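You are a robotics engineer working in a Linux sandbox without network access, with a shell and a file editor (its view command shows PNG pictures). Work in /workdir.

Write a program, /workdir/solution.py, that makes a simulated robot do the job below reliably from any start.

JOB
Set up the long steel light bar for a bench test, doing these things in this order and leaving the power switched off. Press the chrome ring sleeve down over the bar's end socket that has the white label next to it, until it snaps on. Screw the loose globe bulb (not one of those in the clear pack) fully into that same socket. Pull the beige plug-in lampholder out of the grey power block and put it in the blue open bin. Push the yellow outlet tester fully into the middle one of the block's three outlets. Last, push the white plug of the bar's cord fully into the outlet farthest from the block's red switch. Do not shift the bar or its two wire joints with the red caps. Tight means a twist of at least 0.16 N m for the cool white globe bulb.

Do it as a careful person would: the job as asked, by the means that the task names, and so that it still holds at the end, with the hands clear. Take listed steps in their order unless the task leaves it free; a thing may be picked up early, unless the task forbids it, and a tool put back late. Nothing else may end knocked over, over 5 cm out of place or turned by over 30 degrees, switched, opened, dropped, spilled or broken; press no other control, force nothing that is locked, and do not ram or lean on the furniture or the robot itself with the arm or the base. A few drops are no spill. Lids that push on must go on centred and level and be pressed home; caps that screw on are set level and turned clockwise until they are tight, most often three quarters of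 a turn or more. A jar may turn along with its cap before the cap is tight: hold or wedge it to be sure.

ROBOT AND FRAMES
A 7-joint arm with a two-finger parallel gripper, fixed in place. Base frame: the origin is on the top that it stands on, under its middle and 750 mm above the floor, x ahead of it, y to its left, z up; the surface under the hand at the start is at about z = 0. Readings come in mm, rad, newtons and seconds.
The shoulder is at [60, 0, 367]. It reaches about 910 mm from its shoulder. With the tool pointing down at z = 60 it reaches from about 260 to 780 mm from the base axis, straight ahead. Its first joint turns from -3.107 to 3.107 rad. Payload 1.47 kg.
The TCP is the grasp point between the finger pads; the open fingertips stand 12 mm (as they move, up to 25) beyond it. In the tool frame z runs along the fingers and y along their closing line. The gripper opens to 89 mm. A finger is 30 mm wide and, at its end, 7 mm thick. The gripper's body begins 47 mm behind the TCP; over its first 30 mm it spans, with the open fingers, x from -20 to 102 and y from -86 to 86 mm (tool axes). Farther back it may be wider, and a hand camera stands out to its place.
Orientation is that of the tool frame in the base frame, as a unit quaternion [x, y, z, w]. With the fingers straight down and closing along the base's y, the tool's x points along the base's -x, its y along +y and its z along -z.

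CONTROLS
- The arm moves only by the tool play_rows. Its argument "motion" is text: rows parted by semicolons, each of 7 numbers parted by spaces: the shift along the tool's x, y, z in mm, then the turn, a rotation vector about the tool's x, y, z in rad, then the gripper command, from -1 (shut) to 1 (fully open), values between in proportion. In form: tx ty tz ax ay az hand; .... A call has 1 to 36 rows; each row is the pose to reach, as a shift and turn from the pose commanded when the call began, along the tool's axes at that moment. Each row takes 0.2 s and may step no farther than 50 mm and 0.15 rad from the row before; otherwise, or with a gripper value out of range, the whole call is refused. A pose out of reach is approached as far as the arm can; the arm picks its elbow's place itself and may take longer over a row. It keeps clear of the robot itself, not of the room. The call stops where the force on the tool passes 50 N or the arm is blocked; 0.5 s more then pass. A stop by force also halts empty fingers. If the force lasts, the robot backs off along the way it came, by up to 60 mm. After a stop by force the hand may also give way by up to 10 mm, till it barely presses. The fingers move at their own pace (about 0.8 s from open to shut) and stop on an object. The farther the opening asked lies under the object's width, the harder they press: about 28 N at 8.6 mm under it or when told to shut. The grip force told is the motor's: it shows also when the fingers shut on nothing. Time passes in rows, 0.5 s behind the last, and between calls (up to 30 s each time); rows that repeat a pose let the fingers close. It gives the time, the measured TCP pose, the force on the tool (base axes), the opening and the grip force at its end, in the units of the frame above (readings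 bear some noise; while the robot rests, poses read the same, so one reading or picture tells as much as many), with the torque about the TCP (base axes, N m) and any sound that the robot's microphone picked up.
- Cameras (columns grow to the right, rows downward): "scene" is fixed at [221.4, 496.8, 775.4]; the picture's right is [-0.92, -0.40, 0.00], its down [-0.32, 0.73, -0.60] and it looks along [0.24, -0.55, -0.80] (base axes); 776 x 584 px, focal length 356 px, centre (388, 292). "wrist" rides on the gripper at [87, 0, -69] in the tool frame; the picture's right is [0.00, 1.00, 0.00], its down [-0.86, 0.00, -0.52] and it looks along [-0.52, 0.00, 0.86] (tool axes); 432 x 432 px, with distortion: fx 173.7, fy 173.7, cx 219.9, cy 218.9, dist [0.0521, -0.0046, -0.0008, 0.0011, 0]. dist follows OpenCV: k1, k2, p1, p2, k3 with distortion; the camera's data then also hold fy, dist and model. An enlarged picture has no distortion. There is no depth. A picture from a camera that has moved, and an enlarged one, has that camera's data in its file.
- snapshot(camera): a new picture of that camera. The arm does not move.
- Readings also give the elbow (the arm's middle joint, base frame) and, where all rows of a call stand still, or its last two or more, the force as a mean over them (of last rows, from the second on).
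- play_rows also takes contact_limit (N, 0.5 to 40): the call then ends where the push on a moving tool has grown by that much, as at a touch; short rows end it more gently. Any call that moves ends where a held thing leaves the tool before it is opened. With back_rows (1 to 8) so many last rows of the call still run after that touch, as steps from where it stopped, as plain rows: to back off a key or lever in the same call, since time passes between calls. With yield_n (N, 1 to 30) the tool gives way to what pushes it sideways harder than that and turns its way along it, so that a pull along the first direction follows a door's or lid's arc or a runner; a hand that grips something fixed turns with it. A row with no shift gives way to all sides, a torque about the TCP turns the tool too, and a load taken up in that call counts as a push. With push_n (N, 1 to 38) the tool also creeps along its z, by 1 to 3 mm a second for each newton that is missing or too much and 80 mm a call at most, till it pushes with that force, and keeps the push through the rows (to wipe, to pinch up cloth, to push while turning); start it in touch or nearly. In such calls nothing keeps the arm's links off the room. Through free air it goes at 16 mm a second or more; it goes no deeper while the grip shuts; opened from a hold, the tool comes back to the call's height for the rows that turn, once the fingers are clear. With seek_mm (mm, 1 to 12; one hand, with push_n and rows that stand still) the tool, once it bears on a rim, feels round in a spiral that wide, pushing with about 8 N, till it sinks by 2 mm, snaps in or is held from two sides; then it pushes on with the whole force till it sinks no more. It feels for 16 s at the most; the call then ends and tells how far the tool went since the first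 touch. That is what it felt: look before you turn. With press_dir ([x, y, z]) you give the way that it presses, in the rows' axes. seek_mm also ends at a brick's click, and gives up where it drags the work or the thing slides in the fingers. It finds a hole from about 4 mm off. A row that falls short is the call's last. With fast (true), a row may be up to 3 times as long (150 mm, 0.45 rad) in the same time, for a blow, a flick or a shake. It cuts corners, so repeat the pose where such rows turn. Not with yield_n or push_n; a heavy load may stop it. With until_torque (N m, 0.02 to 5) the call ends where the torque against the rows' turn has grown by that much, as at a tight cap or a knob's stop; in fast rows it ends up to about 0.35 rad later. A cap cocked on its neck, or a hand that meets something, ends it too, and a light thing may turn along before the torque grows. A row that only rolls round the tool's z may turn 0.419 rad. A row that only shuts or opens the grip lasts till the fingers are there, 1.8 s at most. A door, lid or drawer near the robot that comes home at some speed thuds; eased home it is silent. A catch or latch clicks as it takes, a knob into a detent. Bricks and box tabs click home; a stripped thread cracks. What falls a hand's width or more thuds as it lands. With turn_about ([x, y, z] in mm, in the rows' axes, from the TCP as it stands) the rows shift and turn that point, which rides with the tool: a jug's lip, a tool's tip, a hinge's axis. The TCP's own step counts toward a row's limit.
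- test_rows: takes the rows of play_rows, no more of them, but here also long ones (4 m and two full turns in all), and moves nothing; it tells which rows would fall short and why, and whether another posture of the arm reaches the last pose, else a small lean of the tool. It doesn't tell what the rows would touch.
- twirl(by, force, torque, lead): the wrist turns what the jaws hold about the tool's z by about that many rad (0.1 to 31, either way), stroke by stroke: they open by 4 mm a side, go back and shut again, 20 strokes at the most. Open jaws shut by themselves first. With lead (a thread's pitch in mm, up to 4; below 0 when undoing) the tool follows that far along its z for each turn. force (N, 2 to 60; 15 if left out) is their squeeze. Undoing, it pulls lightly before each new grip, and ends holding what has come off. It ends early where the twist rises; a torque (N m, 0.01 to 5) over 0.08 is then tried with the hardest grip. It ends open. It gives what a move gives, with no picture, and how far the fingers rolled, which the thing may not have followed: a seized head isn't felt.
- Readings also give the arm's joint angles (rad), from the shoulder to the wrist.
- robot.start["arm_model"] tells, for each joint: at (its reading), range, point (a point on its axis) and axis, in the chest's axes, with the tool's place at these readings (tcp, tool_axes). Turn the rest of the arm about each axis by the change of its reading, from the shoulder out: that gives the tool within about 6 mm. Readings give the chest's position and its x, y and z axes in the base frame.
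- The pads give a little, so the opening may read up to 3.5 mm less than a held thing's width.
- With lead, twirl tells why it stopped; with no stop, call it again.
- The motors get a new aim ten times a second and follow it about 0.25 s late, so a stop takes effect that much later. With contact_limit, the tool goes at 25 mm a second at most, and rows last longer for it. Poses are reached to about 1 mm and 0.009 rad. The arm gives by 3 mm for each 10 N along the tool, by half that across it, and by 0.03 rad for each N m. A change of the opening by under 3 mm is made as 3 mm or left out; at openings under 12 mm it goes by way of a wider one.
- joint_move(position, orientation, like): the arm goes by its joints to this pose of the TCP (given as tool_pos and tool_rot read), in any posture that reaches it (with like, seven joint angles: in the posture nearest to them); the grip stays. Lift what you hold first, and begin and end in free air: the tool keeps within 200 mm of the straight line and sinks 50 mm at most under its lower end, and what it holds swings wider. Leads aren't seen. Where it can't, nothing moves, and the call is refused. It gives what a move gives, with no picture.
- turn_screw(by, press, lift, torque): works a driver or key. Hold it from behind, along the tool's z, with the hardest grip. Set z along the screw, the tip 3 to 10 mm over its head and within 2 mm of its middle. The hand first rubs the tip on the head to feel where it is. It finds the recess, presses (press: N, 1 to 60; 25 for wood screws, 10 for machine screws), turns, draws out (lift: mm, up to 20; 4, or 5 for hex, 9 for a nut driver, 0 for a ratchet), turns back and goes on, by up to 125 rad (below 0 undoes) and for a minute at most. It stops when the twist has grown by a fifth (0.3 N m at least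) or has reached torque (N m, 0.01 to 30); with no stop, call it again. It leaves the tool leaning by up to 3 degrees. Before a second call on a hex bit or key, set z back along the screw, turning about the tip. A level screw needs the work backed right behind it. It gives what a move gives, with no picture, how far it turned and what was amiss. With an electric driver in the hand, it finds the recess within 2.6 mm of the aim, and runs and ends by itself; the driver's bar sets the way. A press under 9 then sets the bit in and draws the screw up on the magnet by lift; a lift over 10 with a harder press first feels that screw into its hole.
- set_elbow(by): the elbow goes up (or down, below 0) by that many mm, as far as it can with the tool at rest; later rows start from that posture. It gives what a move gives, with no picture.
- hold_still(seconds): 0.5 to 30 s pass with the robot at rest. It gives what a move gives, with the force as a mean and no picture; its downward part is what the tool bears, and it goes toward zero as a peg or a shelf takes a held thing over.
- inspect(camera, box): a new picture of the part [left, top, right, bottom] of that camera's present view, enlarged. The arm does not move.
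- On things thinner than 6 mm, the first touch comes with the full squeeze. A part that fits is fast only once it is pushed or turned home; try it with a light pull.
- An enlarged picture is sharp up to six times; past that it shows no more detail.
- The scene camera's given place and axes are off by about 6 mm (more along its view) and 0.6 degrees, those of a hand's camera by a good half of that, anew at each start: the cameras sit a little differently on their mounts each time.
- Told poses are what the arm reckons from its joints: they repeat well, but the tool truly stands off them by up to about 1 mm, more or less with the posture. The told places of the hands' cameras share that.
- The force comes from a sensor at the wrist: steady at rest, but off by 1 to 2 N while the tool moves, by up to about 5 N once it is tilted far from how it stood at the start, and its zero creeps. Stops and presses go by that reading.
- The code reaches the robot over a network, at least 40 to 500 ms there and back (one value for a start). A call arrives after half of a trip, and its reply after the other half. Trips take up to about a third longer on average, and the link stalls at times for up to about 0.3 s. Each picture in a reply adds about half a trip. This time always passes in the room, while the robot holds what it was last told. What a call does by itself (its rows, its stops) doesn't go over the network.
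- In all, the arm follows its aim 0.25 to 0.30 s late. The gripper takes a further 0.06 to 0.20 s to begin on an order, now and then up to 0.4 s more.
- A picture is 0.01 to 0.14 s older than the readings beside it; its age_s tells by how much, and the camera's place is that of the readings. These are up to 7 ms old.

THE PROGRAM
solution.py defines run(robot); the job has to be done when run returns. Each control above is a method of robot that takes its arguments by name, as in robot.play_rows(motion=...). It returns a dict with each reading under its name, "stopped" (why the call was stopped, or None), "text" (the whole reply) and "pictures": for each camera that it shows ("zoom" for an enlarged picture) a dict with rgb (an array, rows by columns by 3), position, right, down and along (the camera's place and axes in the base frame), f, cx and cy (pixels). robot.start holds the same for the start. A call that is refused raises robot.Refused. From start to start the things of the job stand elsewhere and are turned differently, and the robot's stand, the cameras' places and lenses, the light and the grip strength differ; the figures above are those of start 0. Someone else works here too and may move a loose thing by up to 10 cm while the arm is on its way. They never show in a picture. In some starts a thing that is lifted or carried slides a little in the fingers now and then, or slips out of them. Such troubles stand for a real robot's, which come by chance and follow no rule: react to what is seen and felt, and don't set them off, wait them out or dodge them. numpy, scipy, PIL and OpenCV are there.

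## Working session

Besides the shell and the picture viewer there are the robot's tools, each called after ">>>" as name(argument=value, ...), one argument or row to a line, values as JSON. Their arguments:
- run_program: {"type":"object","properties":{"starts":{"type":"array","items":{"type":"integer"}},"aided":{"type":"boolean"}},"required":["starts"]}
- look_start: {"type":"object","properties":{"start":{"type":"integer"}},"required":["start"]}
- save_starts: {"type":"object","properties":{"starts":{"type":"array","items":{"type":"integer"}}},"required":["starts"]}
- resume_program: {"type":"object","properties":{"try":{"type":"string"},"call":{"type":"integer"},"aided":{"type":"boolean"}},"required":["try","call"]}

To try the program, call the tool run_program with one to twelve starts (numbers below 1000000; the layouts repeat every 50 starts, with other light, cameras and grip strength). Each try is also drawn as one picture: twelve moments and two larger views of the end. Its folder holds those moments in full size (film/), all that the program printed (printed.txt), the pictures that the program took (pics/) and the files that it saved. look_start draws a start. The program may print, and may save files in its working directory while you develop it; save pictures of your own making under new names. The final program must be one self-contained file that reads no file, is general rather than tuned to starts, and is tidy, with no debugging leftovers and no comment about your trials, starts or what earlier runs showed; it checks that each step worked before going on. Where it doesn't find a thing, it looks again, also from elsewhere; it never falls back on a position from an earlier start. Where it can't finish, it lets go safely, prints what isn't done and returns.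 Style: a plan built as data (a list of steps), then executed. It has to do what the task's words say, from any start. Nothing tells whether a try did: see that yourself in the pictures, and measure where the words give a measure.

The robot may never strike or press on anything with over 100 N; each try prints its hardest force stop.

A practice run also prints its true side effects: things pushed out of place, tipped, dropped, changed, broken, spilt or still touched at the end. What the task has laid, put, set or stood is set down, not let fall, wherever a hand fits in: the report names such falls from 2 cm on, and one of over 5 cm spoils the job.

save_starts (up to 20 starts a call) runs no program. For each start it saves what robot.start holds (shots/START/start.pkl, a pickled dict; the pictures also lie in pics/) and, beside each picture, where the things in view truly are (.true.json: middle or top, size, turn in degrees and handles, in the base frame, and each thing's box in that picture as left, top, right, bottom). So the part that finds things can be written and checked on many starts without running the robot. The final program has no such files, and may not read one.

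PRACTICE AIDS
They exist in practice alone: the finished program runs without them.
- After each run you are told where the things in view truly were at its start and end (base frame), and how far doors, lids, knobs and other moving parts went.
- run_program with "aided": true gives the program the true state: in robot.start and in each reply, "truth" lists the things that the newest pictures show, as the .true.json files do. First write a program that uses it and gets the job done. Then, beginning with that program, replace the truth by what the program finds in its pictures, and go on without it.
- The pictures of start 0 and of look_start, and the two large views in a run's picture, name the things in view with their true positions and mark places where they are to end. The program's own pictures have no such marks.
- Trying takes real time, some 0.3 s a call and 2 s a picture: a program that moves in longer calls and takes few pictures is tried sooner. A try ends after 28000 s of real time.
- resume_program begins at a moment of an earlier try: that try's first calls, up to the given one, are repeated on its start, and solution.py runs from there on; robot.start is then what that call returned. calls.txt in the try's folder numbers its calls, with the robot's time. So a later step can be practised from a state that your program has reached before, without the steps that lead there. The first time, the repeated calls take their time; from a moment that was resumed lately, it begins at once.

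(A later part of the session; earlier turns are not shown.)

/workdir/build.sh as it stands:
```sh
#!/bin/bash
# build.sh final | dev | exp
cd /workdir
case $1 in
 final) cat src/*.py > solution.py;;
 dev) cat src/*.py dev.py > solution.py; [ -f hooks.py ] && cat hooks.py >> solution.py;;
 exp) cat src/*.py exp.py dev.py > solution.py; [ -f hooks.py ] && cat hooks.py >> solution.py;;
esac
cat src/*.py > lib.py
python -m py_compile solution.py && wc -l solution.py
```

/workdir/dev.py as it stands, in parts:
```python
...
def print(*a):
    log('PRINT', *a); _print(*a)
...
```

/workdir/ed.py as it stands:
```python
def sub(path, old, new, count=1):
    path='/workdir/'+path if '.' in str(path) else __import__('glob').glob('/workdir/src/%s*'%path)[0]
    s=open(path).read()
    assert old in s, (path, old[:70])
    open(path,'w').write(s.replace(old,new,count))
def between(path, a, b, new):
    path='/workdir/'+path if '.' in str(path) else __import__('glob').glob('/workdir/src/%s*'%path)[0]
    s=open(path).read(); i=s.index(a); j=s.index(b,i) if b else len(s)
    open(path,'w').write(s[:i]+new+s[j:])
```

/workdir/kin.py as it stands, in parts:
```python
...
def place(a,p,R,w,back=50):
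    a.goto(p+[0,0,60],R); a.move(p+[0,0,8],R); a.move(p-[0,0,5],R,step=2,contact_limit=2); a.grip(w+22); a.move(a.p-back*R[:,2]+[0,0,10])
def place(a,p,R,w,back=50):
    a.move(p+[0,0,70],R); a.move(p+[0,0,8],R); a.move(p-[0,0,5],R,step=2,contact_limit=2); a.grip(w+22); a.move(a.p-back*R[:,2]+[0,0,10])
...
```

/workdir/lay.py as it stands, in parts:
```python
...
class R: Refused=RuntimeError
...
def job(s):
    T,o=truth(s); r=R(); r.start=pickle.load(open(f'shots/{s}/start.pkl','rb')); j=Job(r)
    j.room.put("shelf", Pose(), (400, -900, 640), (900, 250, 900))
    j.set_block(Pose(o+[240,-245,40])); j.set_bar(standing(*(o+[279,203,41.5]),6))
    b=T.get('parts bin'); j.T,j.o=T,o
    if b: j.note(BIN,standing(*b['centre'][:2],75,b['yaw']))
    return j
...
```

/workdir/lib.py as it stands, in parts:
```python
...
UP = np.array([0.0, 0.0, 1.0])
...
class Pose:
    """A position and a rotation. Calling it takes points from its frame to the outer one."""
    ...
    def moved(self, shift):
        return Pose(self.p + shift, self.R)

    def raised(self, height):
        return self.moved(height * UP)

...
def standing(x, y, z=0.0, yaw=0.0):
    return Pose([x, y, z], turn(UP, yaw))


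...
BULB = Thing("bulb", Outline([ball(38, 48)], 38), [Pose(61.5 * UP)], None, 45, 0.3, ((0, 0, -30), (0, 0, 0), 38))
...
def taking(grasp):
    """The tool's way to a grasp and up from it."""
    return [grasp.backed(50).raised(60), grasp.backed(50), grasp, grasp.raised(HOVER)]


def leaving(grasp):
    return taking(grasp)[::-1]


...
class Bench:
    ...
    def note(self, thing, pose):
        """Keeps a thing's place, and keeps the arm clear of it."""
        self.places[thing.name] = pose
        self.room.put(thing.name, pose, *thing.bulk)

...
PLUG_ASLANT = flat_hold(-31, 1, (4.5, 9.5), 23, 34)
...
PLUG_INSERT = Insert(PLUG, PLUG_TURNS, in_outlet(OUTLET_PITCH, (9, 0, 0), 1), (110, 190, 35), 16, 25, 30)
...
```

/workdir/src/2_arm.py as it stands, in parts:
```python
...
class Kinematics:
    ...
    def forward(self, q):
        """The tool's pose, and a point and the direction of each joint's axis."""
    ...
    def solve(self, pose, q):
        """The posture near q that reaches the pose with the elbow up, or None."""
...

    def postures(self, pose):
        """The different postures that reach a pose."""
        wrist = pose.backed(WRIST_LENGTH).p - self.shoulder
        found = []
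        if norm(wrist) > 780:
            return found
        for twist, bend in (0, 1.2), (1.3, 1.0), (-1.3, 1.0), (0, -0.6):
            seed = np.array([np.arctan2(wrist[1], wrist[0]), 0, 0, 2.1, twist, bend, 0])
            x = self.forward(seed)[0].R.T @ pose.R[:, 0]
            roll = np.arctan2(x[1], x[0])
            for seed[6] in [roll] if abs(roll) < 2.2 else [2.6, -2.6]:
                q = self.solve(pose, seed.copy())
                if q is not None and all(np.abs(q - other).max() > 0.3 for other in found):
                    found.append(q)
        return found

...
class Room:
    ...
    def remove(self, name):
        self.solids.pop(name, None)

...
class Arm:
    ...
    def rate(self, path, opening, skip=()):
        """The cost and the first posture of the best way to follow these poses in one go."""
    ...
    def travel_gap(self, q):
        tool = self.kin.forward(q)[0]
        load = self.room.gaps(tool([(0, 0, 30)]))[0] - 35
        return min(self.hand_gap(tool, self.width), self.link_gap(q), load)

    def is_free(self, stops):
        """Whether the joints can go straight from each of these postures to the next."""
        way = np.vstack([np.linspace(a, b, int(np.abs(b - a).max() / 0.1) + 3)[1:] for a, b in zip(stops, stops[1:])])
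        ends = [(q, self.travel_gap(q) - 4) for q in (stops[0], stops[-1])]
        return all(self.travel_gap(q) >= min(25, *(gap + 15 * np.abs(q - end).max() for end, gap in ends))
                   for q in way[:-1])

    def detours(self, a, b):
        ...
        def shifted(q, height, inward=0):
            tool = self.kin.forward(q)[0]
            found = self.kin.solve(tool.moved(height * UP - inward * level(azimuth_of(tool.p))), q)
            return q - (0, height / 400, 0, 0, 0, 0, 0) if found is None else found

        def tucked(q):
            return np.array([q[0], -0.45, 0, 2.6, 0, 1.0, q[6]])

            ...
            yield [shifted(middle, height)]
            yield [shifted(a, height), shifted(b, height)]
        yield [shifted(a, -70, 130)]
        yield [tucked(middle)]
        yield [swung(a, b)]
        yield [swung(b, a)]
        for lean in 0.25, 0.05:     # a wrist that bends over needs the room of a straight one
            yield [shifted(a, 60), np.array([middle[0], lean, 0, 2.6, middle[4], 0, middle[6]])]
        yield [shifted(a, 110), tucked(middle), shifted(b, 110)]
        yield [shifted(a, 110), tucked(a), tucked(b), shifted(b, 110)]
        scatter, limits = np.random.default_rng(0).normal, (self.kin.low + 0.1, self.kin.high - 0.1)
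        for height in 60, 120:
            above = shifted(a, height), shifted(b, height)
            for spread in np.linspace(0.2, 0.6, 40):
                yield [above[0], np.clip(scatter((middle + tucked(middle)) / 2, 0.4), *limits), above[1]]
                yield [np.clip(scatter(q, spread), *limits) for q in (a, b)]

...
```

```bash
cd /workdir && cat src/6_job.py
```

```text
# ---------------------------------------------------------------- the job

def tester_hold(angle, tips, roll=0.0, side=-1, penalty=0.0):
    """A hold of the tester; rolled by a quarter turn, it goes across its thinner way."""
    width = 27 if 45 < roll % 180 < 135 else 31
    return flat_hold(angle, side, tips, width, width + 22, roll, penalty)


def moving_holds(angle, tips, roll=0.0):
    """Holds of the tester from above, tilted by more or less."""
    return [tester_hold(angle + tilt, tips, roll + lean, side, abs(tilt) / 15 + abs(lean) / 4)
            for tilt in (0, 15, -15, 30, -30) for side in (1, -1) for lean in (0, 15, -15)]


def in_outlet(y, front, facing):
    """The pose, in the block's frame, of a thing whose point `front` is pushed home onto an outlet."""
    return Pose((0, y, 0), axes_from(np.array([facing, 0.0, 0.0]), -UP)) @ Pose(-np.array(front))


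SLEEVE_HOLDS = round_holds(11, 49.5, 66, tilts=(0, 10, 20, 30))
BULB_HOLDS = round_holds(5, 76.5, FULL_OPENING, squeeze=70)
LAMPHOLDER_HOLDS = round_holds(-11, 35, 52, tilts=(0, 10, -10, 20, -20, 30, -30))
BULB_PITCH = 3.6
BULB_TWIST = 0.26           # N m; well over what counts as tight

# What goes into an outlet has to be taken aslant, and the tester from lying label down. For each way
# that such a thing may lie: the holds that bring it on, how it then lies (None: it is ready to
# go in), and holds that only move it to where the arm can reach those.
TESTER_TURNS = {
    LABEL_DOWN: ([tester_hold(29, (-4, -1.5))], None, moving_holds(-90, (-12, -3), 180)),
    ON_ITS_END: ([tester_hold(123, (-16, -1.5))], LABEL_DOWN, moving_holds(180, (-16, 0))),
    **{rest: ([tester_hold(-147, (-16, 1.5), roll)], ON_ITS_END, moving_holds(-90, (-12, -3), roll))
       for rest, roll in ((LABEL_UP, 0), (ON_ONE_SIDE, -90), (ON_OTHER_SIDE, 90))},
}
PLUG_FROM_ABOVE = [flat_hold(-90, side, (0, abs(roll) / 3 - 5), 23, 31, roll, abs(roll) / 8 + (side < 0))
                   for side in (1, -1) for roll in (0, 8, -8, 16, -16, 24, -24)]
PLUG_ASLANT = flat_hold(-31, 1, (4.5, 9.5), 23, 34)
PLUG_TURNS = {PLUG.rests[0]: ([PLUG_ASLANT], None, PLUG_FROM_ABOVE)}

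# seat: its pose when home, in the block's frame; lead: from where it is brought there; prongs: their length;
# back: how far that lies behind its origin; opening: that of the fingers as they come down on its back.
Insert = namedtuple("Insert", "thing turns seat lead prongs back opening")
TESTER_INSERT = Insert(TESTER, TESTER_TURNS, in_outlet(0, (17.5, 0, -2.5), -1), (0, 0, HOVER), 18.5, 36, 0)
PLUG_INSERT = Insert(PLUG, PLUG_TURNS, in_outlet(OUTLET_PITCH, (9, 0, 0), 1), (110, 190, 35), 16, 25, 30)

# The cord runs round the red caps and under their wires, so it has to be drawn out low and from slack.
PLUG_CROSSING = [(-148, 113, 34), (-80, 91, 74), (10, 81, 84), (90, 80, 70), (165, 72, 58)]     # x, y, heading by the bar
PLUG_PARKS = [(230, 340), (200, 315), (250, 375), (165, 290), (200, 400)]       # from the table under the block
PLUG_LIFT = 25.0
CORD_WIDTH = 4.9


class Job(Bench):
    """The steps of the job. Each raises Trouble unless it has seen or felt that it worked."""

    def __init__(self, robot):
        super().__init__(robot)
        self.blows = 0          # pushes made on the sleeve
        self.screwed = 0.0      # rad that the bulb has been turned by
        self.pulled = False     # whether the lampholder has left its outlet

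    # Getting to know the bench

    def survey(self):
        """Finds the block and the bar from high above."""
        views = []
        self.room.put("things", Pose(), (150, -900, 0), (900, 900, 130))
        self.room.put("shelf", Pose(), (400, -900, 640), (900, 250, 900))
        self.arm.line(self.arm.pose.raised(min(0.0, 260 - self.arm.pose.p[2])))
        sweep = [-50, 10, 65] if azimuth_of(self.arm.pose.p) < 10 else [65, 10, -50]
        for azimuth in [*sweep, 90, 40, -20, -80]:
            try:
                self.overlook(azimuth)
            except OutOfReach:
                continue
            views.append(self.eye.wide())
            if len(views) >= 3 and (block := search_block(views)).score > 0.35:
                self.set_block(block.pose)
                if (bar := search_bar(views, self.on_bench)).score > 0.25:
                    self.set_bar(bar.pose)
                    return self.room.put("things", self.floor, (90, -420, 0), (320, 720, 100))
        raise Trouble("the power block and the light bar are not both to be found")

    def set_block(self, pose):
        self.block, self.floor = pose, standing(*pose.p[:2], 0, pose.yaw)
        for name, solid in FURNITURE.items():
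            self.room.put(name, self.floor, *solid)
        self.note(LAMPHOLDER, LAMPHOLDER.rests[0].moved(self.floor([0, -OUTLET_PITCH, 0])))

    def set_bar(self, pose):
        self.bar = pose
        self.room.put("bar", pose, (-53, -23.5, -RIM_HEIGHT), (53, 460, 20 - RIM_HEIGHT))
        self.room.put("socket", pose, (-8, -8, -RIM_HEIGHT), (8, 8, -10), 10)
        self.room.put("other sockets", pose, (-10, 137, -RIM_HEIGHT), (10, 440, -10), 10)

    def by_bar(self, x, y, height=0.0):
        """A point given in the bar's frame, at a height over the table."""
        return self.bar([x, y, height - RIM_HEIGHT])

    def learn_mount(self):
        """Looks at the two free outlets from five sides, which fixes their place and the camera's mount."""
        middle, views, poses = self.block([0, OUTLET_PITCH / 2, 0]), [], []
        for distance, slant, swing in (260, 20, 0), (190, 30, 70), (170, 10, 0), (190, 30, -70), (260, 35, 130):
            try:
                self.look_at(middle, distance, slant, swing)
            except OutOfReach:
                continue
            view = self.eye.zoom(middle, 60)
            match = fit(OUTLETS, [view], poses[-1] if poses else self.block, (12, 12, 2, 0, 0, 2), 1.5)[0]
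            if match.score > 0.4:
                views.append(view), poses.append(match.pose)
        if len(views) < 3:
            raise Trouble("the outlets are not clearly seen")
        self.eye.mount, block = calibrate(OUTLETS, views, poses, BLOCK_TOP)
        self.set_block(block)

    def find_loose_things(self):
        """Finds what stands about, so that the hand can go low round it."""
        self.find(BIN, self.floor([200, -30, 0]))
        self.find(TESTER, self.floor([100, 150, 0]))
        self.find(BULB, self.by_bar(120, -120))
        self.room.remove("things")

    def find_socket(self):
        """The exact place of the labelled socket, from close above."""
        self.look_at(self.bar.p, 190)
        match = fit(SOCKET, [self.eye.zoom(self.bar.p, 45)], self.bar, (15, 15, 0, 0, 0, 0), 1.5)[0]
        if match.score < 0.3:
            raise Trouble("the socket is not clearly seen")
        self.set_bar(match.pose)

    def fetch(self, thing, holds, near, then=lambda grasp: []):
        """Finds a thing and takes hold of it, following it if it is moved meanwhile."""
        for _ in range(4):
            self.find(thing, near)
            try:
                return self.pick(thing, holds, then)
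            except Moved as trouble:
                print(f"Looking again: {trouble}.")
                across = self.hold.pose.R[:, 1]
                holds = [hold._replace(penalty=hold.penalty + abs(hold.pose.R[:, 1] @ across)) for hold in holds]
        raise Trouble(f"the {thing.name} could not be taken")

    # The sleeve and the bulb

    def press_sleeve(self):
        arm = self.arm
        if self.stands_in(SLEEVE, Pose(self.bar.p + 2.5 * UP)):
            self.pick(SLEEVE, SLEEVE_HOLDS)
            self.lift()
        elif not self.load:
            self.find_socket()
            self.fetch(SLEEVE, SLEEVE_HOLDS, self.bar.p)
            self.lift()
        seat = self.carry([(0, pose) for pose in turned(Pose(self.bar.p + 2.5 * UP))], skip=["socket", "bar"])
        self.line_up(seat, 26)
        arm.listen()
        self.sink_into(seat, 1.5)
        if not arm.heard("snap"):
            # The snap takes more force than the fingers can keep up, so the push is a brisk one.
            run_up, follow = (50, 24) if self.blows else (16, 20)
            self.blows += 1
            arm.line(arm.pose.raised(run_up), stride=10)
            self.check_hold()
            arm.nudge(-(run_up + follow) * UP, fast=run_up + follow > 50)
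        if not arm.heard("snap"):
            raise BadHold("the sleeve did not snap on")
        self.let_go()
        self.note(SLEEVE, seat)

    def set_bulb(self):
        if self.stands_in(BULB, Pose(self.bar.p + 40 * UP)):
            return
        if not self.load:
            self.find_socket()
            self.fetch(BULB, BULB_HOLDS, self.bar.p)
            self.lift()
        seat = self.carry([(0, pose) for pose in turned(Pose(self.bar.p + 44.5 * UP))])
        self.line_up(seat, 25)
        self.sink_into(seat, 2)
        self.arm.nudge(-UP)
        self.screw(min(2.5, 2.7 - self.arm.q[6]), 0.2, until_torque=0.1)
        self.let_go()

    def tighten_bulb(self):
        arm = self.arm
        centre = np.r_[self.bar.p[:2], self.places[BULB.name].p[2]]
        grasps = turned(Pose(centre + 5 * UP, pointing_down(0)))
        arm.grip(FULL_OPENING)
        grasp = arm.approach([(0, [taking(grasp)], grasp) for grasp in grasps], FULL_OPENING, [BULB.name])
        arm.line(grasp, stride=10, touch=5)
        for _ in range(10):
            self.roll(-1.8 - arm.q[6], 0.4)
            arm.settle(Pose(centre + 5 * UP, pointing_down(arm.pose.yaw)))
            arm.grip(70)
            idle, before = arm.moment[2], self.screwed
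            arm.nudge(-0.8 * UP)
            stopped = self.screw(3.6, 0.12, until_torque=0.1)
            while stopped and arm.q[6] < 2.8 and abs(arm.moment[2] - idle) < BULB_TWIST:
                self.screw(0.05, 0.05)
            centre[2] -= (self.screwed - before) * BULB_PITCH / (2 * np.pi)
            self.note(BULB, Pose(centre))
            twist = abs(arm.moment[2] - idle)
            arm.grip(FULL_OPENING)
            if twist >= BULB_TWIST:
                break
        else:
            raise Trouble("the bulb does not get tight")
        arm.line(arm.pose.raised(100), stride=25)

    def roll(self, angle, stride, lead=0.0, **options):
        """Turns the tool about its own axis by so many rad, going down a thread of this lead."""
        angles = np.linspace(0, angle, int(abs(angle) / stride - 1e-6) + 2)[1:]
        return self.arm.play([(0, 0, a * lead / (2 * np.pi), 0, 0, a) for a in angles], **options)

    def screw(self, angle, stride, **options):
        """Turns the bulb down its thread; tells whether that was stopped."""
        before = self.arm.q[6]
        stopped = self.roll(angle, stride, BULB_PITCH, **options)
        self.screwed += self.arm.q[6] - before
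        return stopped

    # The lampholder

    def bin_lampholder(self):
        arm = self.arm
        place = self.find(BIN, self.floor([200, -30, 0]))
        if not self.load:
            self.pull_lampholder()
        tools = [(abs(aside) / 20, Pose(place.p - 25 * UP, pointing_down(place.yaw + flip + aside)))
                 for flip in (0, 180) for aside in (0, 15, -15)]
        seat = self.carry([(cost, tool @ self.held) for cost, tool in tools], skip=[BIN.name])
        if self.track(BIN, place) is None:
            raise Trouble("the bin has moved")
        arm.line(self.tool_for(seat).raised(20), stride=10, touch=4)
        if self.touch_down(seat, beyond=20) > 20:
            raise Trouble("the lampholder met the bin's rim")
        self.let_go()

    def pull_lampholder(self):
        arm = self.arm
        self.pick(LAMPHOLDER, LAMPHOLDER_HOLDS)
        arm.listen()
        arm.line(arm.pose.raised(40), stride=20)
        self.pulled = arm.heard("pop")
        if not self.pulled:
            self.load = None
            raise Trouble("the lampholder did not come out")
        self.lift(40)

    # The tester and the plug

    def plug_in(self, insert):
        seat = self.block @ insert.seat
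        if not self.stands_in(insert.thing, seat):
            if not self.load:
                self.make_ready(insert)
            self.carry([(0, seat.raised(insert.prongs - 6))], skip=["block", TESTER.name], lead=self.block.R @ insert.lead)
            self.start_in_outlet(insert)
        self.press_home(insert)

    def make_ready(self, insert):
        """Takes and lays down a thing till it can be lifted in the hold from which it goes in."""
        thing = insert.thing
        for _ in range(12):
            rest = rest_of(thing, self.find(thing, self.floor([150, 250, 0])))
            holds, goal, moving = insert.turns[rest]
            try:
                try:
                    self.pick(thing, holds)
                except OutOfReach:
                    goal = rest
                    self.pick(thing, moving)
            except Moved as trouble:
                print(f"Looking again: {trouble}.")
                continue
            self.lift(PLUG_LIFT if thing is PLUG else HOVER)
            if goal is None:
                return
            self.lay(goal, insert.turns[goal][0])
        raise Trouble(f"the {thing.name} could not be taken in the right hold")

    def start_in_outlet(self, insert):
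        """Puts the held thing's prongs into an outlet, far enough for it to stand there."""
        arm, seat = self.arm, self.block @ insert.seat
        self.line_up(seat, insert.prongs + 6)
        arm.listen()
        for shift in 0, 4, -4:
            aim = seat.moved(shift * self.block.R[:, 0])
            self.slide_over(aim)
            height = self.touch_down(aim, force=3, beyond=0)
            if height > insert.prongs - 4:
                touched = arm.pose.p[2]
                arm.play(np.zeros((3, 6)), push_n=10, seek_mm=4, press_dir=(-UP @ arm.pose.R).tolist())
                height += arm.pose.p[2] - touched
            if height <= insert.prongs - 4:
                arm.press(13)
                arm.add_load(-0.8)
                return self.let_go()
            arm.line(arm.pose.raised(6), stride=6)
        raise BadHold(f"the {self.load.name} did not find the slots")

    def press_home(self, insert):
        """Presses with the fingertips on the back of a thing that stands in an outlet till it snaps in."""
        arm, seat = self.arm, self.block @ insert.seat
        if not arm.heard("snap"):
            back = seat([-insert.back, 0, 0])
            clearance = self.places[insert.thing.name].p[2] - seat.p[2] + 4
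            options = []
            for azimuth, tilt in grid(range(0, 360, 90), (0, 8, -8, 16, -16, 24, -24)):
                tool = Pose(back, pointing_down(self.block.yaw + azimuth, tilt)).backed(tip_length(0))
                if insert.opening == 0:
                    tool = tool.moved(15 * np.sign(tool.R[2, 0]) * tool.R[:, 0] * (tilt != 0))
                if insert.opening == 0 or azimuth % 180:
                    play = tool.moved(-15 * level(azimuth_of(tool.p)))
                    options.append((abs(tilt) / 16, [[tool.raised(70), tool, play]], tool))
            arm.grip(insert.opening)
            tool = arm.approach(options, insert.opening, [insert.thing.name])
            arm.settle(tool.raised(70))
            arm.line(tool.raised(clearance), stride=10, touch=4)
            arm.grip(0)
            arm.line(tool.raised(-3), stride=2, touch=3)
            arm.press(37)
            if not arm.heard("snap") and not arm.reply["stopped"]:
                arm.add_load(0.6)
            arm.add_load(-1)
            arm.grip(insert.opening)
            arm.line(tool.raised(70), stride=15)
        if not arm.heard("snap"):
            raise Trouble(f"the {insert.thing.name} did not snap in")
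        self.note(insert.thing, seat)
        arm.listen()

    # The cord

    def lay(self, rest, next_holds=()):
        """The plug is towed to its place: its cord, if lifted, would lift the wires and their caps."""
        if self.load is not PLUG:
            return super().lay(rest, next_holds)

        def retaking(pose):
            return [taking(pose @ standing(0, 0, yaw=spring) @ PLUG_ASLANT.pose) for spring in (0, -20)]

        def towing(pose):
            round_bulb = self.by_bar(160, -20, PLUG_LIFT) + self.tool_for(pose).p - pose.p * (1, 1, 0)
            beside_bar = self.bar.local(arm.pose.p)[1] > 0
            return curve(arm.pose, [round_bulb] * int(beside_bar), self.tool_for(pose).raised(PLUG_LIFT))

        arm = self.arm
        parks = [(i / 3 + abs(aside) / 40, self.floor @ standing(x, y, yaw=90 + aside) @ rest)
                 for i, (x, y) in enumerate(PLUG_PARKS) for aside in (0, 20, -20, 40, -40)]
        try:
            pose = arm.choose([(cost, [[arm.pose, *towing(pose), *leaving(self.tool_for(pose))[1:]], *retaking(pose)], pose)
                               for cost, pose in parks], self.hold.opening)[0]
            self.tow(towing(pose))
        except OutOfReach:
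            pose = self.carry(parks, retaking)
        self.set_down(pose)

    def cross_bar(self):
        """Takes the plug low over the bar, to the side from which the cord can be drawn out."""
        def crossing(grasp):
            flip = 180 * (grasp.R[:, 0] @ self.places[PLUG.name].R[:, 0] < 0)
            ahead = [stop for stop in PLUG_CROSSING[:-1] if stop[0] > self.bar.local(grasp.p)[0] + 20]
            return [self.arm.leant(self.by_bar(x, y, 33), pointing_down(self.bar.yaw + heading + flip))
                    for x, y, heading in [*ahead, PLUG_CROSSING[-1]]]

        if not self.load:
            self.fetch(PLUG, PLUG_FROM_ABOVE, self.by_bar(-195, 135), crossing)
            self.lift(PLUG_LIFT)
        self.tow(crossing(self.arm.pose))
        carried = self.arm.pose @ self.held
        self.set_down(Pose(np.r_[carried.p[:2], PLUG.rests[0].p[2]], carried.R))

    def pay_out(self, far):
        """Carries cord out beyond the red caps till its loop lies at y = far, so that the plug draws on slack."""
        for _ in range(5):
            lack = far - self.loop_end()
            if lack < 18:
                return
            middle = self.by_bar(-245, 115)
            self.look_at(middle, 280, slant=0)
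            view, options = self.eye.zoom(middle, 140), []
            for y in range(40, 215, 25):
                guess = Pose(self.by_bar(-255, y), self.bar.R)
                strand = fit(CORD, [view], guess, (110, 0, 0, 0, 0, 50), 2, axes=self.bar.R)[0]
                if strand.score > 0.42 and self.room.gap_to("stand", strand.pose.p) > 25:
                    options += self.cord_ways(strand.pose, min(90 + 1.3 * lack, 230))
            self.carry_cord(*self.arm.approach(options, 36))
        raise Trouble("the cord does not stay out")

    def loop_end(self):
        """How far along the bar the cord's loop reaches."""
        middle = self.by_bar(-145, 320)
        self.look_at(middle, 280, slant=0)
        guess = Pose(middle, self.bar.R @ turn(UP, 90))
        strand = fit(CORD, [self.eye.zoom(middle, 140)], guess, (0, 130, 0, 0, 0, 50), 2, axes=self.bar.R)[0]
        if strand.score < 0.35:
            raise Trouble("the cord's loop is not clearly seen")
        return self.bar.local(strand.pose.p)[1]

    def cord_ways(self, strand, wanted):
        """Options for taking the cord at a place and carrying it about the wanted distance along its loop."""
        arm, options, (x, y, _) = self.arm, [], self.bar.local(strand.p)
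        for flip, end_y in grid((0, 180), (290, 270, 250, 230)):
            R = pointing_down(strand.yaw + 90 + flip)
            grasp = arm.leant(strand.p, R, R[:, 1])
            stops = [(min(x + 20, -190), (y + end_y) / 2, 88), (0.45 * x - 78, end_y, 72)]
            way = [arm.leant(self.by_bar(x, y, 32), pointing_down(self.bar.yaw + heading + flip)) for x, y, heading in stops]
            way.append(way[-1].raised(-24))
            cost = (abs(np.hypot(stops[1][0] - x, end_y - y) - wanted) + 290 - end_y) / 30
            options.append((cost, [[grasp.raised(80), grasp, *way, way[-1].raised(100)]], (grasp, way)))
        return options

    def carry_cord(self, grasp, way):
        arm = self.arm
        arm.grip(36)
        arm.line(grasp.raised(15), stride=20)
        arm.line(grasp.raised(-6), stride=2, touch=3)
        arm.nudge(0.7 * UP)
        arm.grip(0)
        for pose in [arm.pose.raised(20), *way]:
            if abs(arm.width - CORD_WIDTH) > 2.5 or arm.line(pose, stride=15):
                break
        arm.grip(36)
        arm.line(arm.pose.raised(100), stride=25)

    def draw_cord(self):
        """Draws the slack through under the wires by taking the plug halfway to the block."""
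        if not self.load:
            self.fetch(PLUG, PLUG_FROM_ABOVE, self.by_bar(*PLUG_CROSSING[-1][:2]))
            self.lift(PLUG_LIFT)
        self.lay(PLUG.rests[0])

    # Ending, and getting out of trouble

    def stand_clear(self):
        self.arm.grip(60)
        self.overlook(0)

    def recover(self, afresh):
        """After trouble: brings the hand up; to begin afresh, lays down what it holds."""
        arm = self.arm
        del arm.refused[:-2]
        if not self.still_held():
            arm.line(arm.pose.raised(max(0.0, 170 - arm.pose.p[2])), stride=15)
            return
        carried = (arm.pose @ self.held).p
        low = self.load is PLUG and self.room.gap_to("block", carried) > 60
        arm.line(arm.pose.raised(max(0.0, (8 + PLUG_LIFT if low else 110) - carried[2])), stride=10)
        if self.load is TESTER or afresh and self.load is not LAMPHOLDER:
            self.lay(rest_of(self.load, self.places[self.load.name]))


Step = namedtuple("Step", "title action tries")


def build_plan(job):
    return [
        Step("find the power block and the light bar", job.survey, 2),
        Step("measure the outlets", job.learn_mount, 2),
        Step("find the bin, the tester and the bulb", job.find_loose_things, 2),
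        Step("press the sleeve onto the labelled socket", job.press_sleeve, 6),
        Step("set the bulb in that socket", job.set_bulb, 6),
        Step("screw the bulb tight", job.tighten_bulb, 3),
        Step("move the lampholder from the block to the bin", job.bin_lampholder, 6),
        Step("push the tester into the middle outlet", partial(job.plug_in, TESTER_INSERT), 8),
        Step("bring the plug across the bar", job.cross_bar, 5),
        Step("pay out slack cord", partial(job.pay_out, 350), 3),
        Step("draw the cord halfway", job.draw_cord, 5),
        Step("pay out more cord", partial(job.pay_out, 360), 3),
        Step("push the plug into the outlet farthest from the switch", partial(job.plug_in, PLUG_INSERT), 8),
        Step("take the hand away", job.stand_clear, 2),
    ]


def carry_out(job, step):
    """Does a step, with its further tries; tells whether it is done."""
    for attempt in range(step.tries):
        try:
            step.action()
            return True
        except Trouble as trouble:
            print(f"While trying to {step.title}: {trouble}.")
            afresh = isinstance(trouble, BadHold) or attempt % 3 == 2
        try:
            job.recover(afresh)
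        except Trouble as trouble:
            print(f"While clearing up: {trouble}.")
    return False


def run(robot):
    job = Job(robot)
    plan = build_plan(job)
    for index, step in enumerate(plan):
        if not carry_out(job, step):
            print("Not done:", "; ".join(left.title for left in plan[index:]))
            return
    print("The job is done.")
```

```bash
cd /workdir && cat dev.py off.py lay.py t8.py res.py lg2.sh
```

```text
# ================================================================ development only
import pickle as _pickle, time as _time, traceback as _tb, base64 as _b64, zlib as _zlib
np.set_printoptions(precision=1, suppress=True, linewidth=220)
_LOG = open('log.txt', 'w'); _SHOTS = []; _T0 = _time.process_time(); _print = print
SCENE = True; RESUME = None; FIRST = 0; LAST = 99; _STATES = {}
def log(*a):
    _LOG.write(' '.join(str(x) for x in a) + '\n'); _LOG.flush()
def print(*a):
    log('PRINT', *a); _print(*a)
def _caller():
    return '>'.join(f.name for f in _tb.extract_stack()[:-2] if f.name not in ('<module>', 'run', '_run', 'call', 'play', 'wrap', '<lambda>', 'view_of', 'carry_out', '_carry', '_fs2', '_sh2') and 'solution' in f.filename)[-70:]
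class Recorder:
    def __init__(s, robot):
        s._r = robot; s.start = robot.start; s.Refused = robot.Refused; s.n = 0; s.last = robot.start; s.truth = None
    def __getattr__(s, name):
        def call(**kw):
            s.n += 1
            try: r = getattr(s._r, name)(**kw)
            except s.Refused as e:
                log('#%d' % s.n, name, 'REFUSED', e, _caller(), kw.get('like')); raise
            known = ('time', 'tool_', 'contact_force', 'moment', 'gripper_w', 'finger_f', 'joint angles', 'elbow', 'joints allow', 'chest', 'truth', 'mean force', 'stops so far', 'picture', 'zoom', 'wrist')
            extra = [l[:150] for l in r['text'].split('\n') if l and not l.startswith(known)]
            if name in ('inspect', 'snapshot'):
                pic = list(r['pictures'].values())[-1]; s.truth = r.get('truth')
                _SHOTS.append(dict(n=s.n, tag=_caller(), pic=pic, p=s.last['tool_pos'], rot=s.last['tool_rot'], w=s.last['gripper_width'], truth=r.get('truth'), fits=[], mount=(_JOB[0].eye.mount.p, _JOB[0].eye.mount.R)))
                log('#%d' % s.n, 'pic', len(_SHOTS) - 1, _caller())
                caps = [(t['name'][:5], t['centre'][:2]) for t in r.get('truth') or [] if ('splice' in t['name'] or 'vanity' in t['name']) and 'centre' in t]
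                ref = dict(white=(-67, 630), black=(-54.5, 656), vanit=(17, 664))
                if caps and _JOB[0].bar is not None and _STATES and max(_STATES) >= 8: log('   CAPS', *sorted('%s %s' % (n, (np.array(c) - (_JOB[0].block.p[:2] / 5).round() * 5 - ref[n]).astype(int).tolist()) for n, c in caps))
            elif 'tool_pos' in r:
                s.last = r
                log('#%d' % s.n, name[:5], _caller(), 't%.0f' % r['time'], np.array(r['tool_pos']), 'F', np.array(r['contact_force']), 'M', r['moment'], 'w', r['gripper_width'], 'q', np.round(r['joint angles'], 2).tolist(), extra or '')
            else: log('#%d' % s.n, name, r['text'])
            return r
        return call
_NAMES = dict(SLEEVE='chrome socket sleeve', BULB='cool white globe bulb', LAMPHOLDER='plug-in lampholder', BIN='parts bin', TESTER='outlet tester', PLUG='extension cord plug', SOCKET='fourth lampholder', OUTLETS='middle bench outlet')
def _oname(o):
    for k, v in globals().items():
        if k.isupper() and (v is o or getattr(v, 'outline', None) is o): return k
def _report(name, m):
    if m.pose is None: return log('   SEE', name, 'none')
    _SHOTS[-1]['fits'].append((name, m.pose.p, m.pose.R, m.score))
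    t = [(x['centre'], x.get('yaw'), x.get('tilt')) for x in _JOB[0].arm.robot.truth or [] if x['name'] == _NAMES.get(name) and 'centre' in x]
    log('   SEE', name, '%.2f' % m.score, m.pose.p, 'yaw %.0f' % m.pose.yaw, 'up', np.round(m.pose.R[2], 2).tolist(), 'TRUE %s' % t if t else '')
_fit = fit; _search = search; _JOB = [None]
def fit(outline, *a, **k):
    r = _fit(outline, *a, **k)
    if not _tb.extract_stack()[-2].name.startswith(('search', '<listcomp>')): _report(_oname(outline), r[0])
    return r
def search(thing, *a, **k):
    t = _time.process_time(); r = _search(thing, *a, **k)
    for m in r[:2] or [Match(None, 0)]: _report(_oname(thing.outline), m)
    if _time.process_time() - t > 3: log('   slow search %.0f' % (_time.process_time() - t))
    return r
_choose = Arm.choose
def _ch(self, options, *a, **k):
    t = _time.process_time()
    try: return _choose(self, options, *a, **k)
    finally:
        if _time.process_time() - t > 3: log('   slow choose %.0f' % (_time.process_time() - t), len(options))
Arm.choose = _ch
def _enc(v):
    if isinstance(v, Pose): return ('Pose', v.p, v.R)
    if isinstance(v, dict): return {k: _enc(x) for k, x in v.items()}
    if type(v) in (tuple, list): return type(v)(_enc(x) for x in v)
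    return v
def _dec(v):
    if isinstance(v, tuple) and len(v) == 3 and isinstance(v[0], str) and v[0] == 'Pose': return Pose(v[1], v[2])
    if isinstance(v, dict): return {k: _dec(x) for k, x in v.items()}
    if type(v) in (tuple, list): return type(v)(_dec(x) for x in v)
    return v
_carry = carry_out; _Job = Job; _plan = build_plan
def carry_out(job, step):
    i = [s.title for s in _plan(job)].index(step.title)
    if not FIRST <= i <= LAST: return True
    rec = job.arm.robot
    st = {k: v for k, v in rec.start.items() if k not in ('truth', 'pictures')}
    st['pictures'] = {k: {**p, 'rgb': None} for k, p in rec.start['pictures'].items()}
    _STATES[i] = dict(n=rec.n, start=st, job=_enc({k: v for k, v in vars(job).items() if k not in ('arm', 'eye', 'room', 'load', 'hold', 'held', 'seeming')}), solids=_enc(job.room.solids), mount=_enc(job.eye.mount), opening=job.arm.opening)
    log('STEP', i, step.title, 'after call', rec.n)
    r = _carry(job, step)
    if i == 5: log('NOTE screwed %.1f' % job.screwed)
    if i == 12 and SCENE and r:
        job.look_at(job.by_bar(-75, 205), 300); job.eye.wide()
    return r
def Job(robot):
    if RESUME:
        S = _pickle.loads(_zlib.decompress(_b64.b64decode(RESUME))); now = robot.start
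        for p in S['start']['pictures'].values(): p['rgb'] = np.zeros((432, 432, 3), np.uint8)
        robot.start = S['start']; robot.n = S['n']
    job = _JOB[0] = _Job(robot)
    if RESUME:
        vars(job).update(_dec(S['job'])); job.room.solids.update(_dec(S['solids'])); job.eye.mount = _dec(S['mount']); job.arm.opening = S['opening']; job.arm.take(now); job.arm.aim = job.arm.pose
        for k in set(job.room.solids) - set(S['solids']): job.room.remove(k)
    return job
_run = run
def run(robot):
    try: _run(Recorder(robot))
    except Exception: print(_tb.format_exc())
    finally:
        log('CPU', _time.process_time() - _T0); _pickle.dump(_SHOTS, open('shots.pkl', 'wb')); _pickle.dump(_STATES, open('states.pkl', 'wb'))
_fs = Bench.follow_slide
_OFF = dict(sleeve=(0, 0, -11), bulb=(0, 0, -11.5), tester=(-1.5, 0, 0), plug=(0, 0, 0), lampholder=(0, 0, -28))
def _fs2(self):
    h = self.held; name = self.load.name
    try: _fs(self)
    finally:
        tool = self.arm.pose; t = [x for x in self.arm.robot.truth or [] if x['name'] == _NAMES[name.upper()] and 'centre' in x]
        log('   HELD', name, 'world error of new held', t and np.array(t[0]['centre']) - tool(self.held(_OFF[name])), 'tilt', t and t[0].get('tilt'), 'SLID %s deg %.1f' % (tool.R @ (self.held.p - h.p), self.held.angle_to(h)) if h is not self.held else '')
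Bench.follow_slide = _fs2
# offline Job rebuilt from a saved step state
import pickle,glob,time,numpy as np
from lib import *
np.set_printoptions(precision=2,suppress=True,linewidth=200)
def _dec(v):
    if isinstance(v, tuple) and len(v) == 3 and isinstance(v[0], str) and v[0] == 'Pose': return Pose(v[1], v[2])
    if isinstance(v, dict): return {k: _dec(x) for k, x in v.items()}
    if type(v) in (tuple, list): return type(v)(_dec(x) for x in v)
    return v
class R: Refused=RuntimeError
def job(run,step):
    S=pickle.load(open(sorted(glob.glob('runs/'+run+'*'))[0]+'/states.pkl','rb'))[step]
    for p in S['start']['pictures'].values(): p['rgb']=np.zeros((432,432,3),np.uint8)
    r=R(); r.start=S['start']; j=Job(r); vars(j).update(_dec(S['job'])); j.room.solids.clear(); j.room.solids.update(_dec(S['solids'])); j.eye.mount=_dec(S['mount']); return j
def why(j,path,opening,skip=()):
    a=j.arm
    for p in path:
        gs={n:a.hand_gap(p,opening,[m for m in j.room.solids if m not in (n,'table')]) for n in j.room.solids if n not in (*skip,'table')}
        n=min(gs,key=gs.get); qs=a.kin.postures(p)
        print(p.p,'wrist %.0f'%norm(p.backed(247).p-a.kin.shoulder),n,'%.0f'%gs[n],[(q.round(1).tolist(),round(a.link_gap(q,skip))) for q in qs[:2]])
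import glob,json,pickle,numpy as np
from lib import *
np.set_printoptions(precision=1,suppress=True,linewidth=200)
class R: Refused=RuntimeError
def truth(s):
    T={}
    for f in glob.glob(f'shots/{s}/pics/*.true.json'):
        j=json.load(open(f)); j=j if isinstance(j,list) else j.get('things',j)
        for t in j:
            if 'centre' in t: T[t['name']]=t
    ref={'fourth lampholder':(279,203),'middle bench outlet':(240,-245),'voltage pen':(335,-250),'mounting crossbar':(375,210),'vanity light bar':(257,419)}
    d=[np.array(T[k]['centre'][:2])-v for k,v in ref.items() if k in T]
    return T,np.r_[(np.median(d,axis=0)/5).round()*5,0]
def job(s):
    T,o=truth(s); r=R(); r.start=pickle.load(open(f'shots/{s}/start.pkl','rb')); j=Job(r)
    j.room.put("shelf", Pose(), (400, -900, 640), (900, 250, 900))
    j.set_block(Pose(o+[240,-245,40])); j.set_bar(standing(*(o+[279,203,41.5]),6))
    b=T.get('parts bin'); j.T,j.o=T,o
    if b: j.note(BIN,standing(*b['centre'][:2],75,b['yaw']))
    return j
if __name__=='__main__':
    for s in range(35):
        T,o=truth(s); b=T.get('parts bin')
        print((s,*(np.array(b['centre'][:2])-o[:2]-[240,-245]).astype(int).tolist(),int(b['yaw'])%180) if b else s,end=' ')
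from lay import *
np.set_printoptions(precision=2)
rng=np.random.default_rng(0); cases=[]
for s in 0,7,6,2,16:
    j=job(s); a=j.arm; j.room.remove('lampholder'); j.note(BULB,Pose(j.bar.p+36*UP)); a.width=23
    tool=(j.block@PLUG_INSERT.seat@PLUG_ASLANT.pose).raised(10); st=tool.moved(j.block.R@PLUG_INSERT.lead)
    a.q=np.array([0,.3,0,2.3,0,1,0]); c,goal=a.rate([st,*leaving(tool)[1:]],34,['block'])
    for h in 50,65,80,95:
            g=j.floor@standing(230,340,8,h)@PLUG_ASLANT.pose
            a.q=np.array([0,.3,0,2.3,0,1,0]); c,q=a.rate(taking(g),34)
            for p in taking(g)[:3]+[g.raised(25)]: q=a.kin.solve(p,q)
            cases.append((s,h,j,q,goal,g.raised(25),st))
# cartesian drawing-in: tool pulled back along its axis first
for s,h,j,q,goal,g,st in cases:
    a=j.arm; out=[]
    for back in 0,60,120:
      for up in 30,70:
        q1=a.kin.solve(g.backed(back).raised(up-back*.5),q)
        if q1 is None: out.append('-'); continue
        way=np.linspace(q1,goal,14); P=[a.kin.forward(w)[0].p for w in way]
        out.append('%s g%d z%d'%('Y' if a.is_free([q,q1,goal]) else 'n',min(a.travel_gap(w) for w in way),max(p[2] for p in P)))
    print(s,h,q,*out,sep=' | ')
s,h,j,q,goal,g,st=cases[1]; a=j.arm
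q1=a.kin.solve(g.raised(60),q)
for w in np.linspace(q1,goal,8):
    t=a.kin.forward(w)[0]; print(w,t.p,{n:int(min(j.room.gap_to(n,t(hand_points(23))).min(),j.room.gap_to(n,t([0,0,30]))-35)) for n in ('table','mirror','dish','bin','bulb')})
# res.py RUNDIR STEP [LAST]  -> hooks.py
import sys,pickle,zlib,base64,glob
d=sorted(glob.glob('runs/'+sys.argv[1]+'*'))[0]; i=int(sys.argv[2]); S=pickle.load(open(d+'/states.pkl','rb'))[i]
open('hooks.py','w').write('RESUME=%r\nFIRST=%d\nLAST=%s\n'%(base64.b64encode(zlib.compress(pickle.dumps(S))),i,sys.argv[3] if len(sys.argv)>3 else 99))
print(d,'call',S['n'])
#!/bin/bash
# lg2.sh RUN FROMSTEP TOSTEP PATTERN
awk "/STEP $2 /,/STEP $3 /" runs/$1/log.txt | grep -E "${4:-.}" | sed -E "s/ M \[[^]]*\]//; s/ q \[[^]]*\]//; s/play_ //; s/ up \[0.0, 0.0, 1.0\]//; s/: the force on the tool changed by as much.*/ touch/; s/; the commanded pose.*//; s/\.0([],)])/\1/g; s/  +/ /g" | cut -c1-${W:-150}
```

```bash
cd /workdir && ./build.sh dev && cat > t9.py <<'EOF'
from lay import *
import time
np.set_printoptions(precision=2)
cases=[]
for s in 0,7,6,2,16:
    j=job(s); a=j.arm; j.room.remove('lampholder'); j.note(BULB,Pose(j.bar.p+36*UP)); a.width=23
    tool=(j.block@PLUG_INSERT.seat@PLUG_ASLANT.pose).raised(10); st=tool.moved(j.block.R@PLUG_INSERT.lead)
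    a.q=np.array([0,.3,0,2.3,0,1,0]); c,goal=a.rate([st,*leaving(tool)[1:]],34,['block'])
    for h in 50,65,80,95:
            g=j.floor@standing(230,340,8,h)@PLUG_ASLANT.pose
            a.q=np.array([0,.3,0,2.3,0,1,0]); c,q=a.rate(taking(g),34)
            if q is None: print(s,h,'no pick'); continue
            for p in taking(g)[:3]+[g.raised(25)]: q=a.kin.solve(p,q)
            cases.append((s,h,j,q,goal,g.raised(25),st))
print(a.kin.low,a.kin.high)
def placed(kin,q,point):
    q=q.copy()
    for _ in range(8):
        tool,points,axes=kin.forward(q)
        J=np.cross(axes,tool.p-points).T[:,:4]/300
        q[:4]+=np.clip(J.T@np.linalg.solve(J@J.T+1e-2*np.eye(3),(point-tool.p)/300),-.3,.3)
        q=np.clip(q,kin.low+.05,kin.high-.05)
    return q
for s,h,j,q,goal,g,st in cases:
    a=j.arm; out=[]
    for up in 30,60,100,140:
        way=[placed(a.kin,q+(goal-q)*t,g.p+(st.p-g.p)*t+up*np.sin(np.pi*t)**.5*UP) for t in np.linspace(0,1,7)[1:-1]]
        stops=[q,*way,goal]
        fine=np.vstack([np.linspace(x,y,4) for x,y in zip(stops,stops[1:])])
        out.append('%s g%d z%d'%('Y' if a.is_free(stops) else 'n',min(a.travel_gap(w) for w in fine),max(a.kin.forward(w)[0].p[2] for w in fine)))
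    print(s,h,q,*out,sep=' | ')
print(goal)
EOF
python t9.py
```

```text
1833 solution.py
[-3.05 -2.02 -3.05  0.82 -3.05 -1.66 -3.05] [3.05 2.06 3.05 3.06 3.05 3.11 3.05]
0 | 50 | [-0.45  1.04  0.04  2.45 -1.11 -1.12 -0.38] | Y g4 z122 | Y g4 z148 | Y g4 z185 | n g4 z229
0 | 65 | [-0.5   1.05  0.03  2.19 -1.55 -1.   -0.12] | Y g4 z122 | Y g4 z148 | Y g4 z185 | n g4 z223
0 | 80 | [-0.33  0.67  0.08  2.27  1.35  1.01 -2.89] | Y g4 z122 | Y g4 z148 | Y g4 z185 | Y g4 z223
0 | 95 | [-0.31  0.74  0.07  2.1   1.06  1.11 -2.8 ] | n g4 z122 | Y g4 z148 | Y g4 z185 | Y g4 z223
7 | 50 | [-0.63  1.04  0.04  2.37 -1.32 -1.04 -0.31] | Y g4 z122 | Y g4 z148 | Y g4 z185 | n g4 z223
7 | 65 | [-0.61  1.07  0.02  2.08 -1.73 -1.01 -0.01] | Y g4 z122 | Y g4 z148 | Y g4 z185 | n g4 z223
7 | 80 | [-0.46  0.69  0.09  2.22  1.2   1.05 -2.86] | Y g4 z122 | Y g4 z148 | Y g4 z185 | Y g4 z223
7 | 95 | [-0.42  0.77  0.07  2.04  0.95  1.16 -2.79] | n g4 z122 | Y g4 z148 | Y g4 z185 | Y g4 z223
6 | 50 | [-0.24  1.05  0.04  2.49 -0.91 -1.21 -0.39] | Y g4 z122 | Y g4 z148 | Y g4 z185 | n g4 z226
6 | 65 | [-0.35  1.04  0.03  2.27 -1.36 -1.03 -0.2 ] | Y g4 z122 | Y g4 z148 | Y g4 z185 | n g4 z223
6 | 80 | [-0.33  1.1   0.02  1.96 -1.77 -1.03  0.09] | Y g4 z122 | Y g4 z148 | Y g4 z185 | Y g4 z223
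6 | 95 | [-0.19  0.73  0.07  2.13  1.18  1.07 -2.81] | n g4 z122 | Y g4 z148 | Y g4 z185 | Y g4 z223
2 | 50 | [ 0.89  1.09 -0.01  2.01  0.01 -0.99  0.01] | Y g4 z122 | Y g4 z148 | Y g4 z185 | Y g4 z223
2 | 65 | [ 0.94  0.82 -0.14  1.94  2.67  0.7  -2.83] | n g4 z122 | n g4 z148 | n g4 z185 | Y g4 z223
2 | 80 | [ 0.72  0.84  0.01  1.87  2.22  0.72 -2.75] | n g4 z122 | n g4 z148 | n g4 z185 | Y g4 z223
2 | 95 | [ 0.62  0.9   0.04  1.76  1.79  0.82 -2.6 ] | n g4 z122 | n g4 z148 | n g4 z185 | Y g4 z223
16 | 50 | [-0.56  1.07  0.06  2.6  -1.11 -1.14 -0.58] | Y g4 z122 | n g4 z160 | n g2 z272 | n g-1 z458
16 | 65 | [-0.6   1.04  0.04  2.37 -1.54 -0.98 -0.31] | Y g4 z122 | n g4 z148 | n g3 z232 | n g-1 z380
16 | 80 | [-0.52  1.07  0.02  2.08 -1.9  -1.01 -0.01] | Y g4 z122 | n g4 z148 | n g3 z215 | n g-1 z357
16 | 95 | [-0.37  0.67  0.11  2.26  1.06  1.06 -2.89] | n g4 z122 | Y g4 z148 | Y g4 z185 | Y g4 z223
[-0.01  0.21 -0.    2.51 -0.01  0.96 -0.01]
```

```bash
cd /workdir && cat ed.py && cat > /tmp/e1.py <<'EOF'
import sys; sys.path.insert(0,'/workdir')
from ed import *
sub(2,'''    def postures(self, pose):''','''    def place(self, q, point):
        """The posture near q, with the wrist as it is, that brings the TCP to a point."""
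        q = q.copy()
        for _ in range(8):
            tool, points, axes = self.forward(q)
            jacobian = np.cross(axes, tool.p - points).T[:, :4] / 300
            step = jacobian.T @ np.linalg.solve(jacobian @ jacobian.T + 0.01 * np.eye(3), (point - tool.p) / 300)
            q[:4] += np.clip(step, -0.3, 0.3)
            q = np.clip(q, self.low + 0.05, self.high - 0.05)
        return q

    def postures(self, pose):''')
between(2,'''        def tucked(q):''','''        yield [shifted(a, 110), tucked(middle), shifted(b, 110)]''','''        def arched(height):
            start, end = (self.kin.forward(q)[0].p for q in (a, b))
            return [self.kin.place(a + share * (b - a),
                                   start + share * (end - start) + height * np.sqrt(np.sin(np.pi * share)) * UP)
                    for share in np.linspace(0, 1, 7)[1:-1]]

        def tucked(q):
            return np.array([q[0], -0.45, 0, 2.6, 0, 1.0, q[6]])

        def swung(q, to):
            return np.r_[to[0], q[1:]]

        middle = (a + b) / 2
        if self.opening == 0 and np.abs(b - a)[:6].max() > 0.6:     # what is carried stays low and on course
            yield from map(arched, (0, 30, 60, 100, 140))
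        yield []
        for height in 50, 110, 180:
            yield [shifted(middle, height)]
            yield [shifted(a, height), shifted(b, height)]
            yield arched(height)
        yield [shifted(a, -70, 130)]
        yield [tucked(middle)]
        yield [swung(a, b)]
        yield [swung(b, a)]
''')
EOF
python /tmp/e1.py && sed -n '/def detours/,/def route/p' src/2_arm.py; grep -l "165" runs/*start8*/log.txt | tail -3
```

```text
def sub(path, old, new, count=1):
    path='/workdir/'+path if '.' in str(path) else __import__('glob').glob('/workdir/src/%s*'%path)[0]
    s=open(path).read()
    assert old in s, (path, old[:70])
    open(path,'w').write(s.replace(old,new,count))
def between(path, a, b, new):
    path='/workdir/'+path if '.' in str(path) else __import__('glob').glob('/workdir/src/%s*'%path)[0]
    s=open(path).read(); i=s.index(a); j=s.index(b,i) if b else len(s)
    open(path,'w').write(s[:i]+new+s[j:])
    def detours(self, a, b):
        """Lists of postures by which the arm might go from a to b, the plainest first."""
        def shifted(q, height, inward=0):
            tool = self.kin.forward(q)[0]
            found = self.kin.solve(tool.moved(height * UP - inward * level(azimuth_of(tool.p))), q)
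            return q - (0, height / 400, 0, 0, 0, 0, 0) if found is None else found

        def arched(height):
            start, end = (self.kin.forward(q)[0].p for q in (a, b))
            return [self.kin.place(a + share * (b - a),
                                   start + share * (end - start) + height * np.sqrt(np.sin(np.pi * share)) * UP)
                    for share in np.linspace(0, 1, 7)[1:-1]]

        def tucked(q):
            return np.array([q[0], -0.45, 0, 2.6, 0, 1.0, q[6]])

        def swung(q, to):
            return np.r_[to[0], q[1:]]

        middle = (a + b) / 2
        if self.opening == 0 and np.abs(b - a)[:6].max() > 0.6:     # what is carried stays low and on course
            yield from map(arched, (0, 30, 60, 100, 140))
        yield []
        for height in 50, 110, 180:
            yield [shifted(middle, height)]
            yield [shifted(a, height), shifted(b, height)]
            yield arched(height)
        yield [shifted(a, -70, 130)]
        yield [tucked(middle)]
        yield [swung(a, b)]
        yield [swung(b, a)]
        yield [shifted(a, 110), tucked(middle), shifted(b, 110)]
        yield [shifted(a, 110), tucked(a), tucked(b), shifted(b, 110)]
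        scatter, limits = np.random.default_rng(0).normal, (self.kin.low + 0.1, self.kin.high - 0.1)
        for height in 60, 120:
            above = shifted(a, height), shifted(b, height)
            for spread in np.linspace(0.2, 0.6, 40):
                yield [above[0], np.clip(scatter((middle + tucked(middle)) / 2, 0.4), *limits), above[1]]
                yield [np.clip(scatter(q, spread), *limits) for q in (a, b)]

    def route(self, goal):
runs/058_start8/log.txt
```

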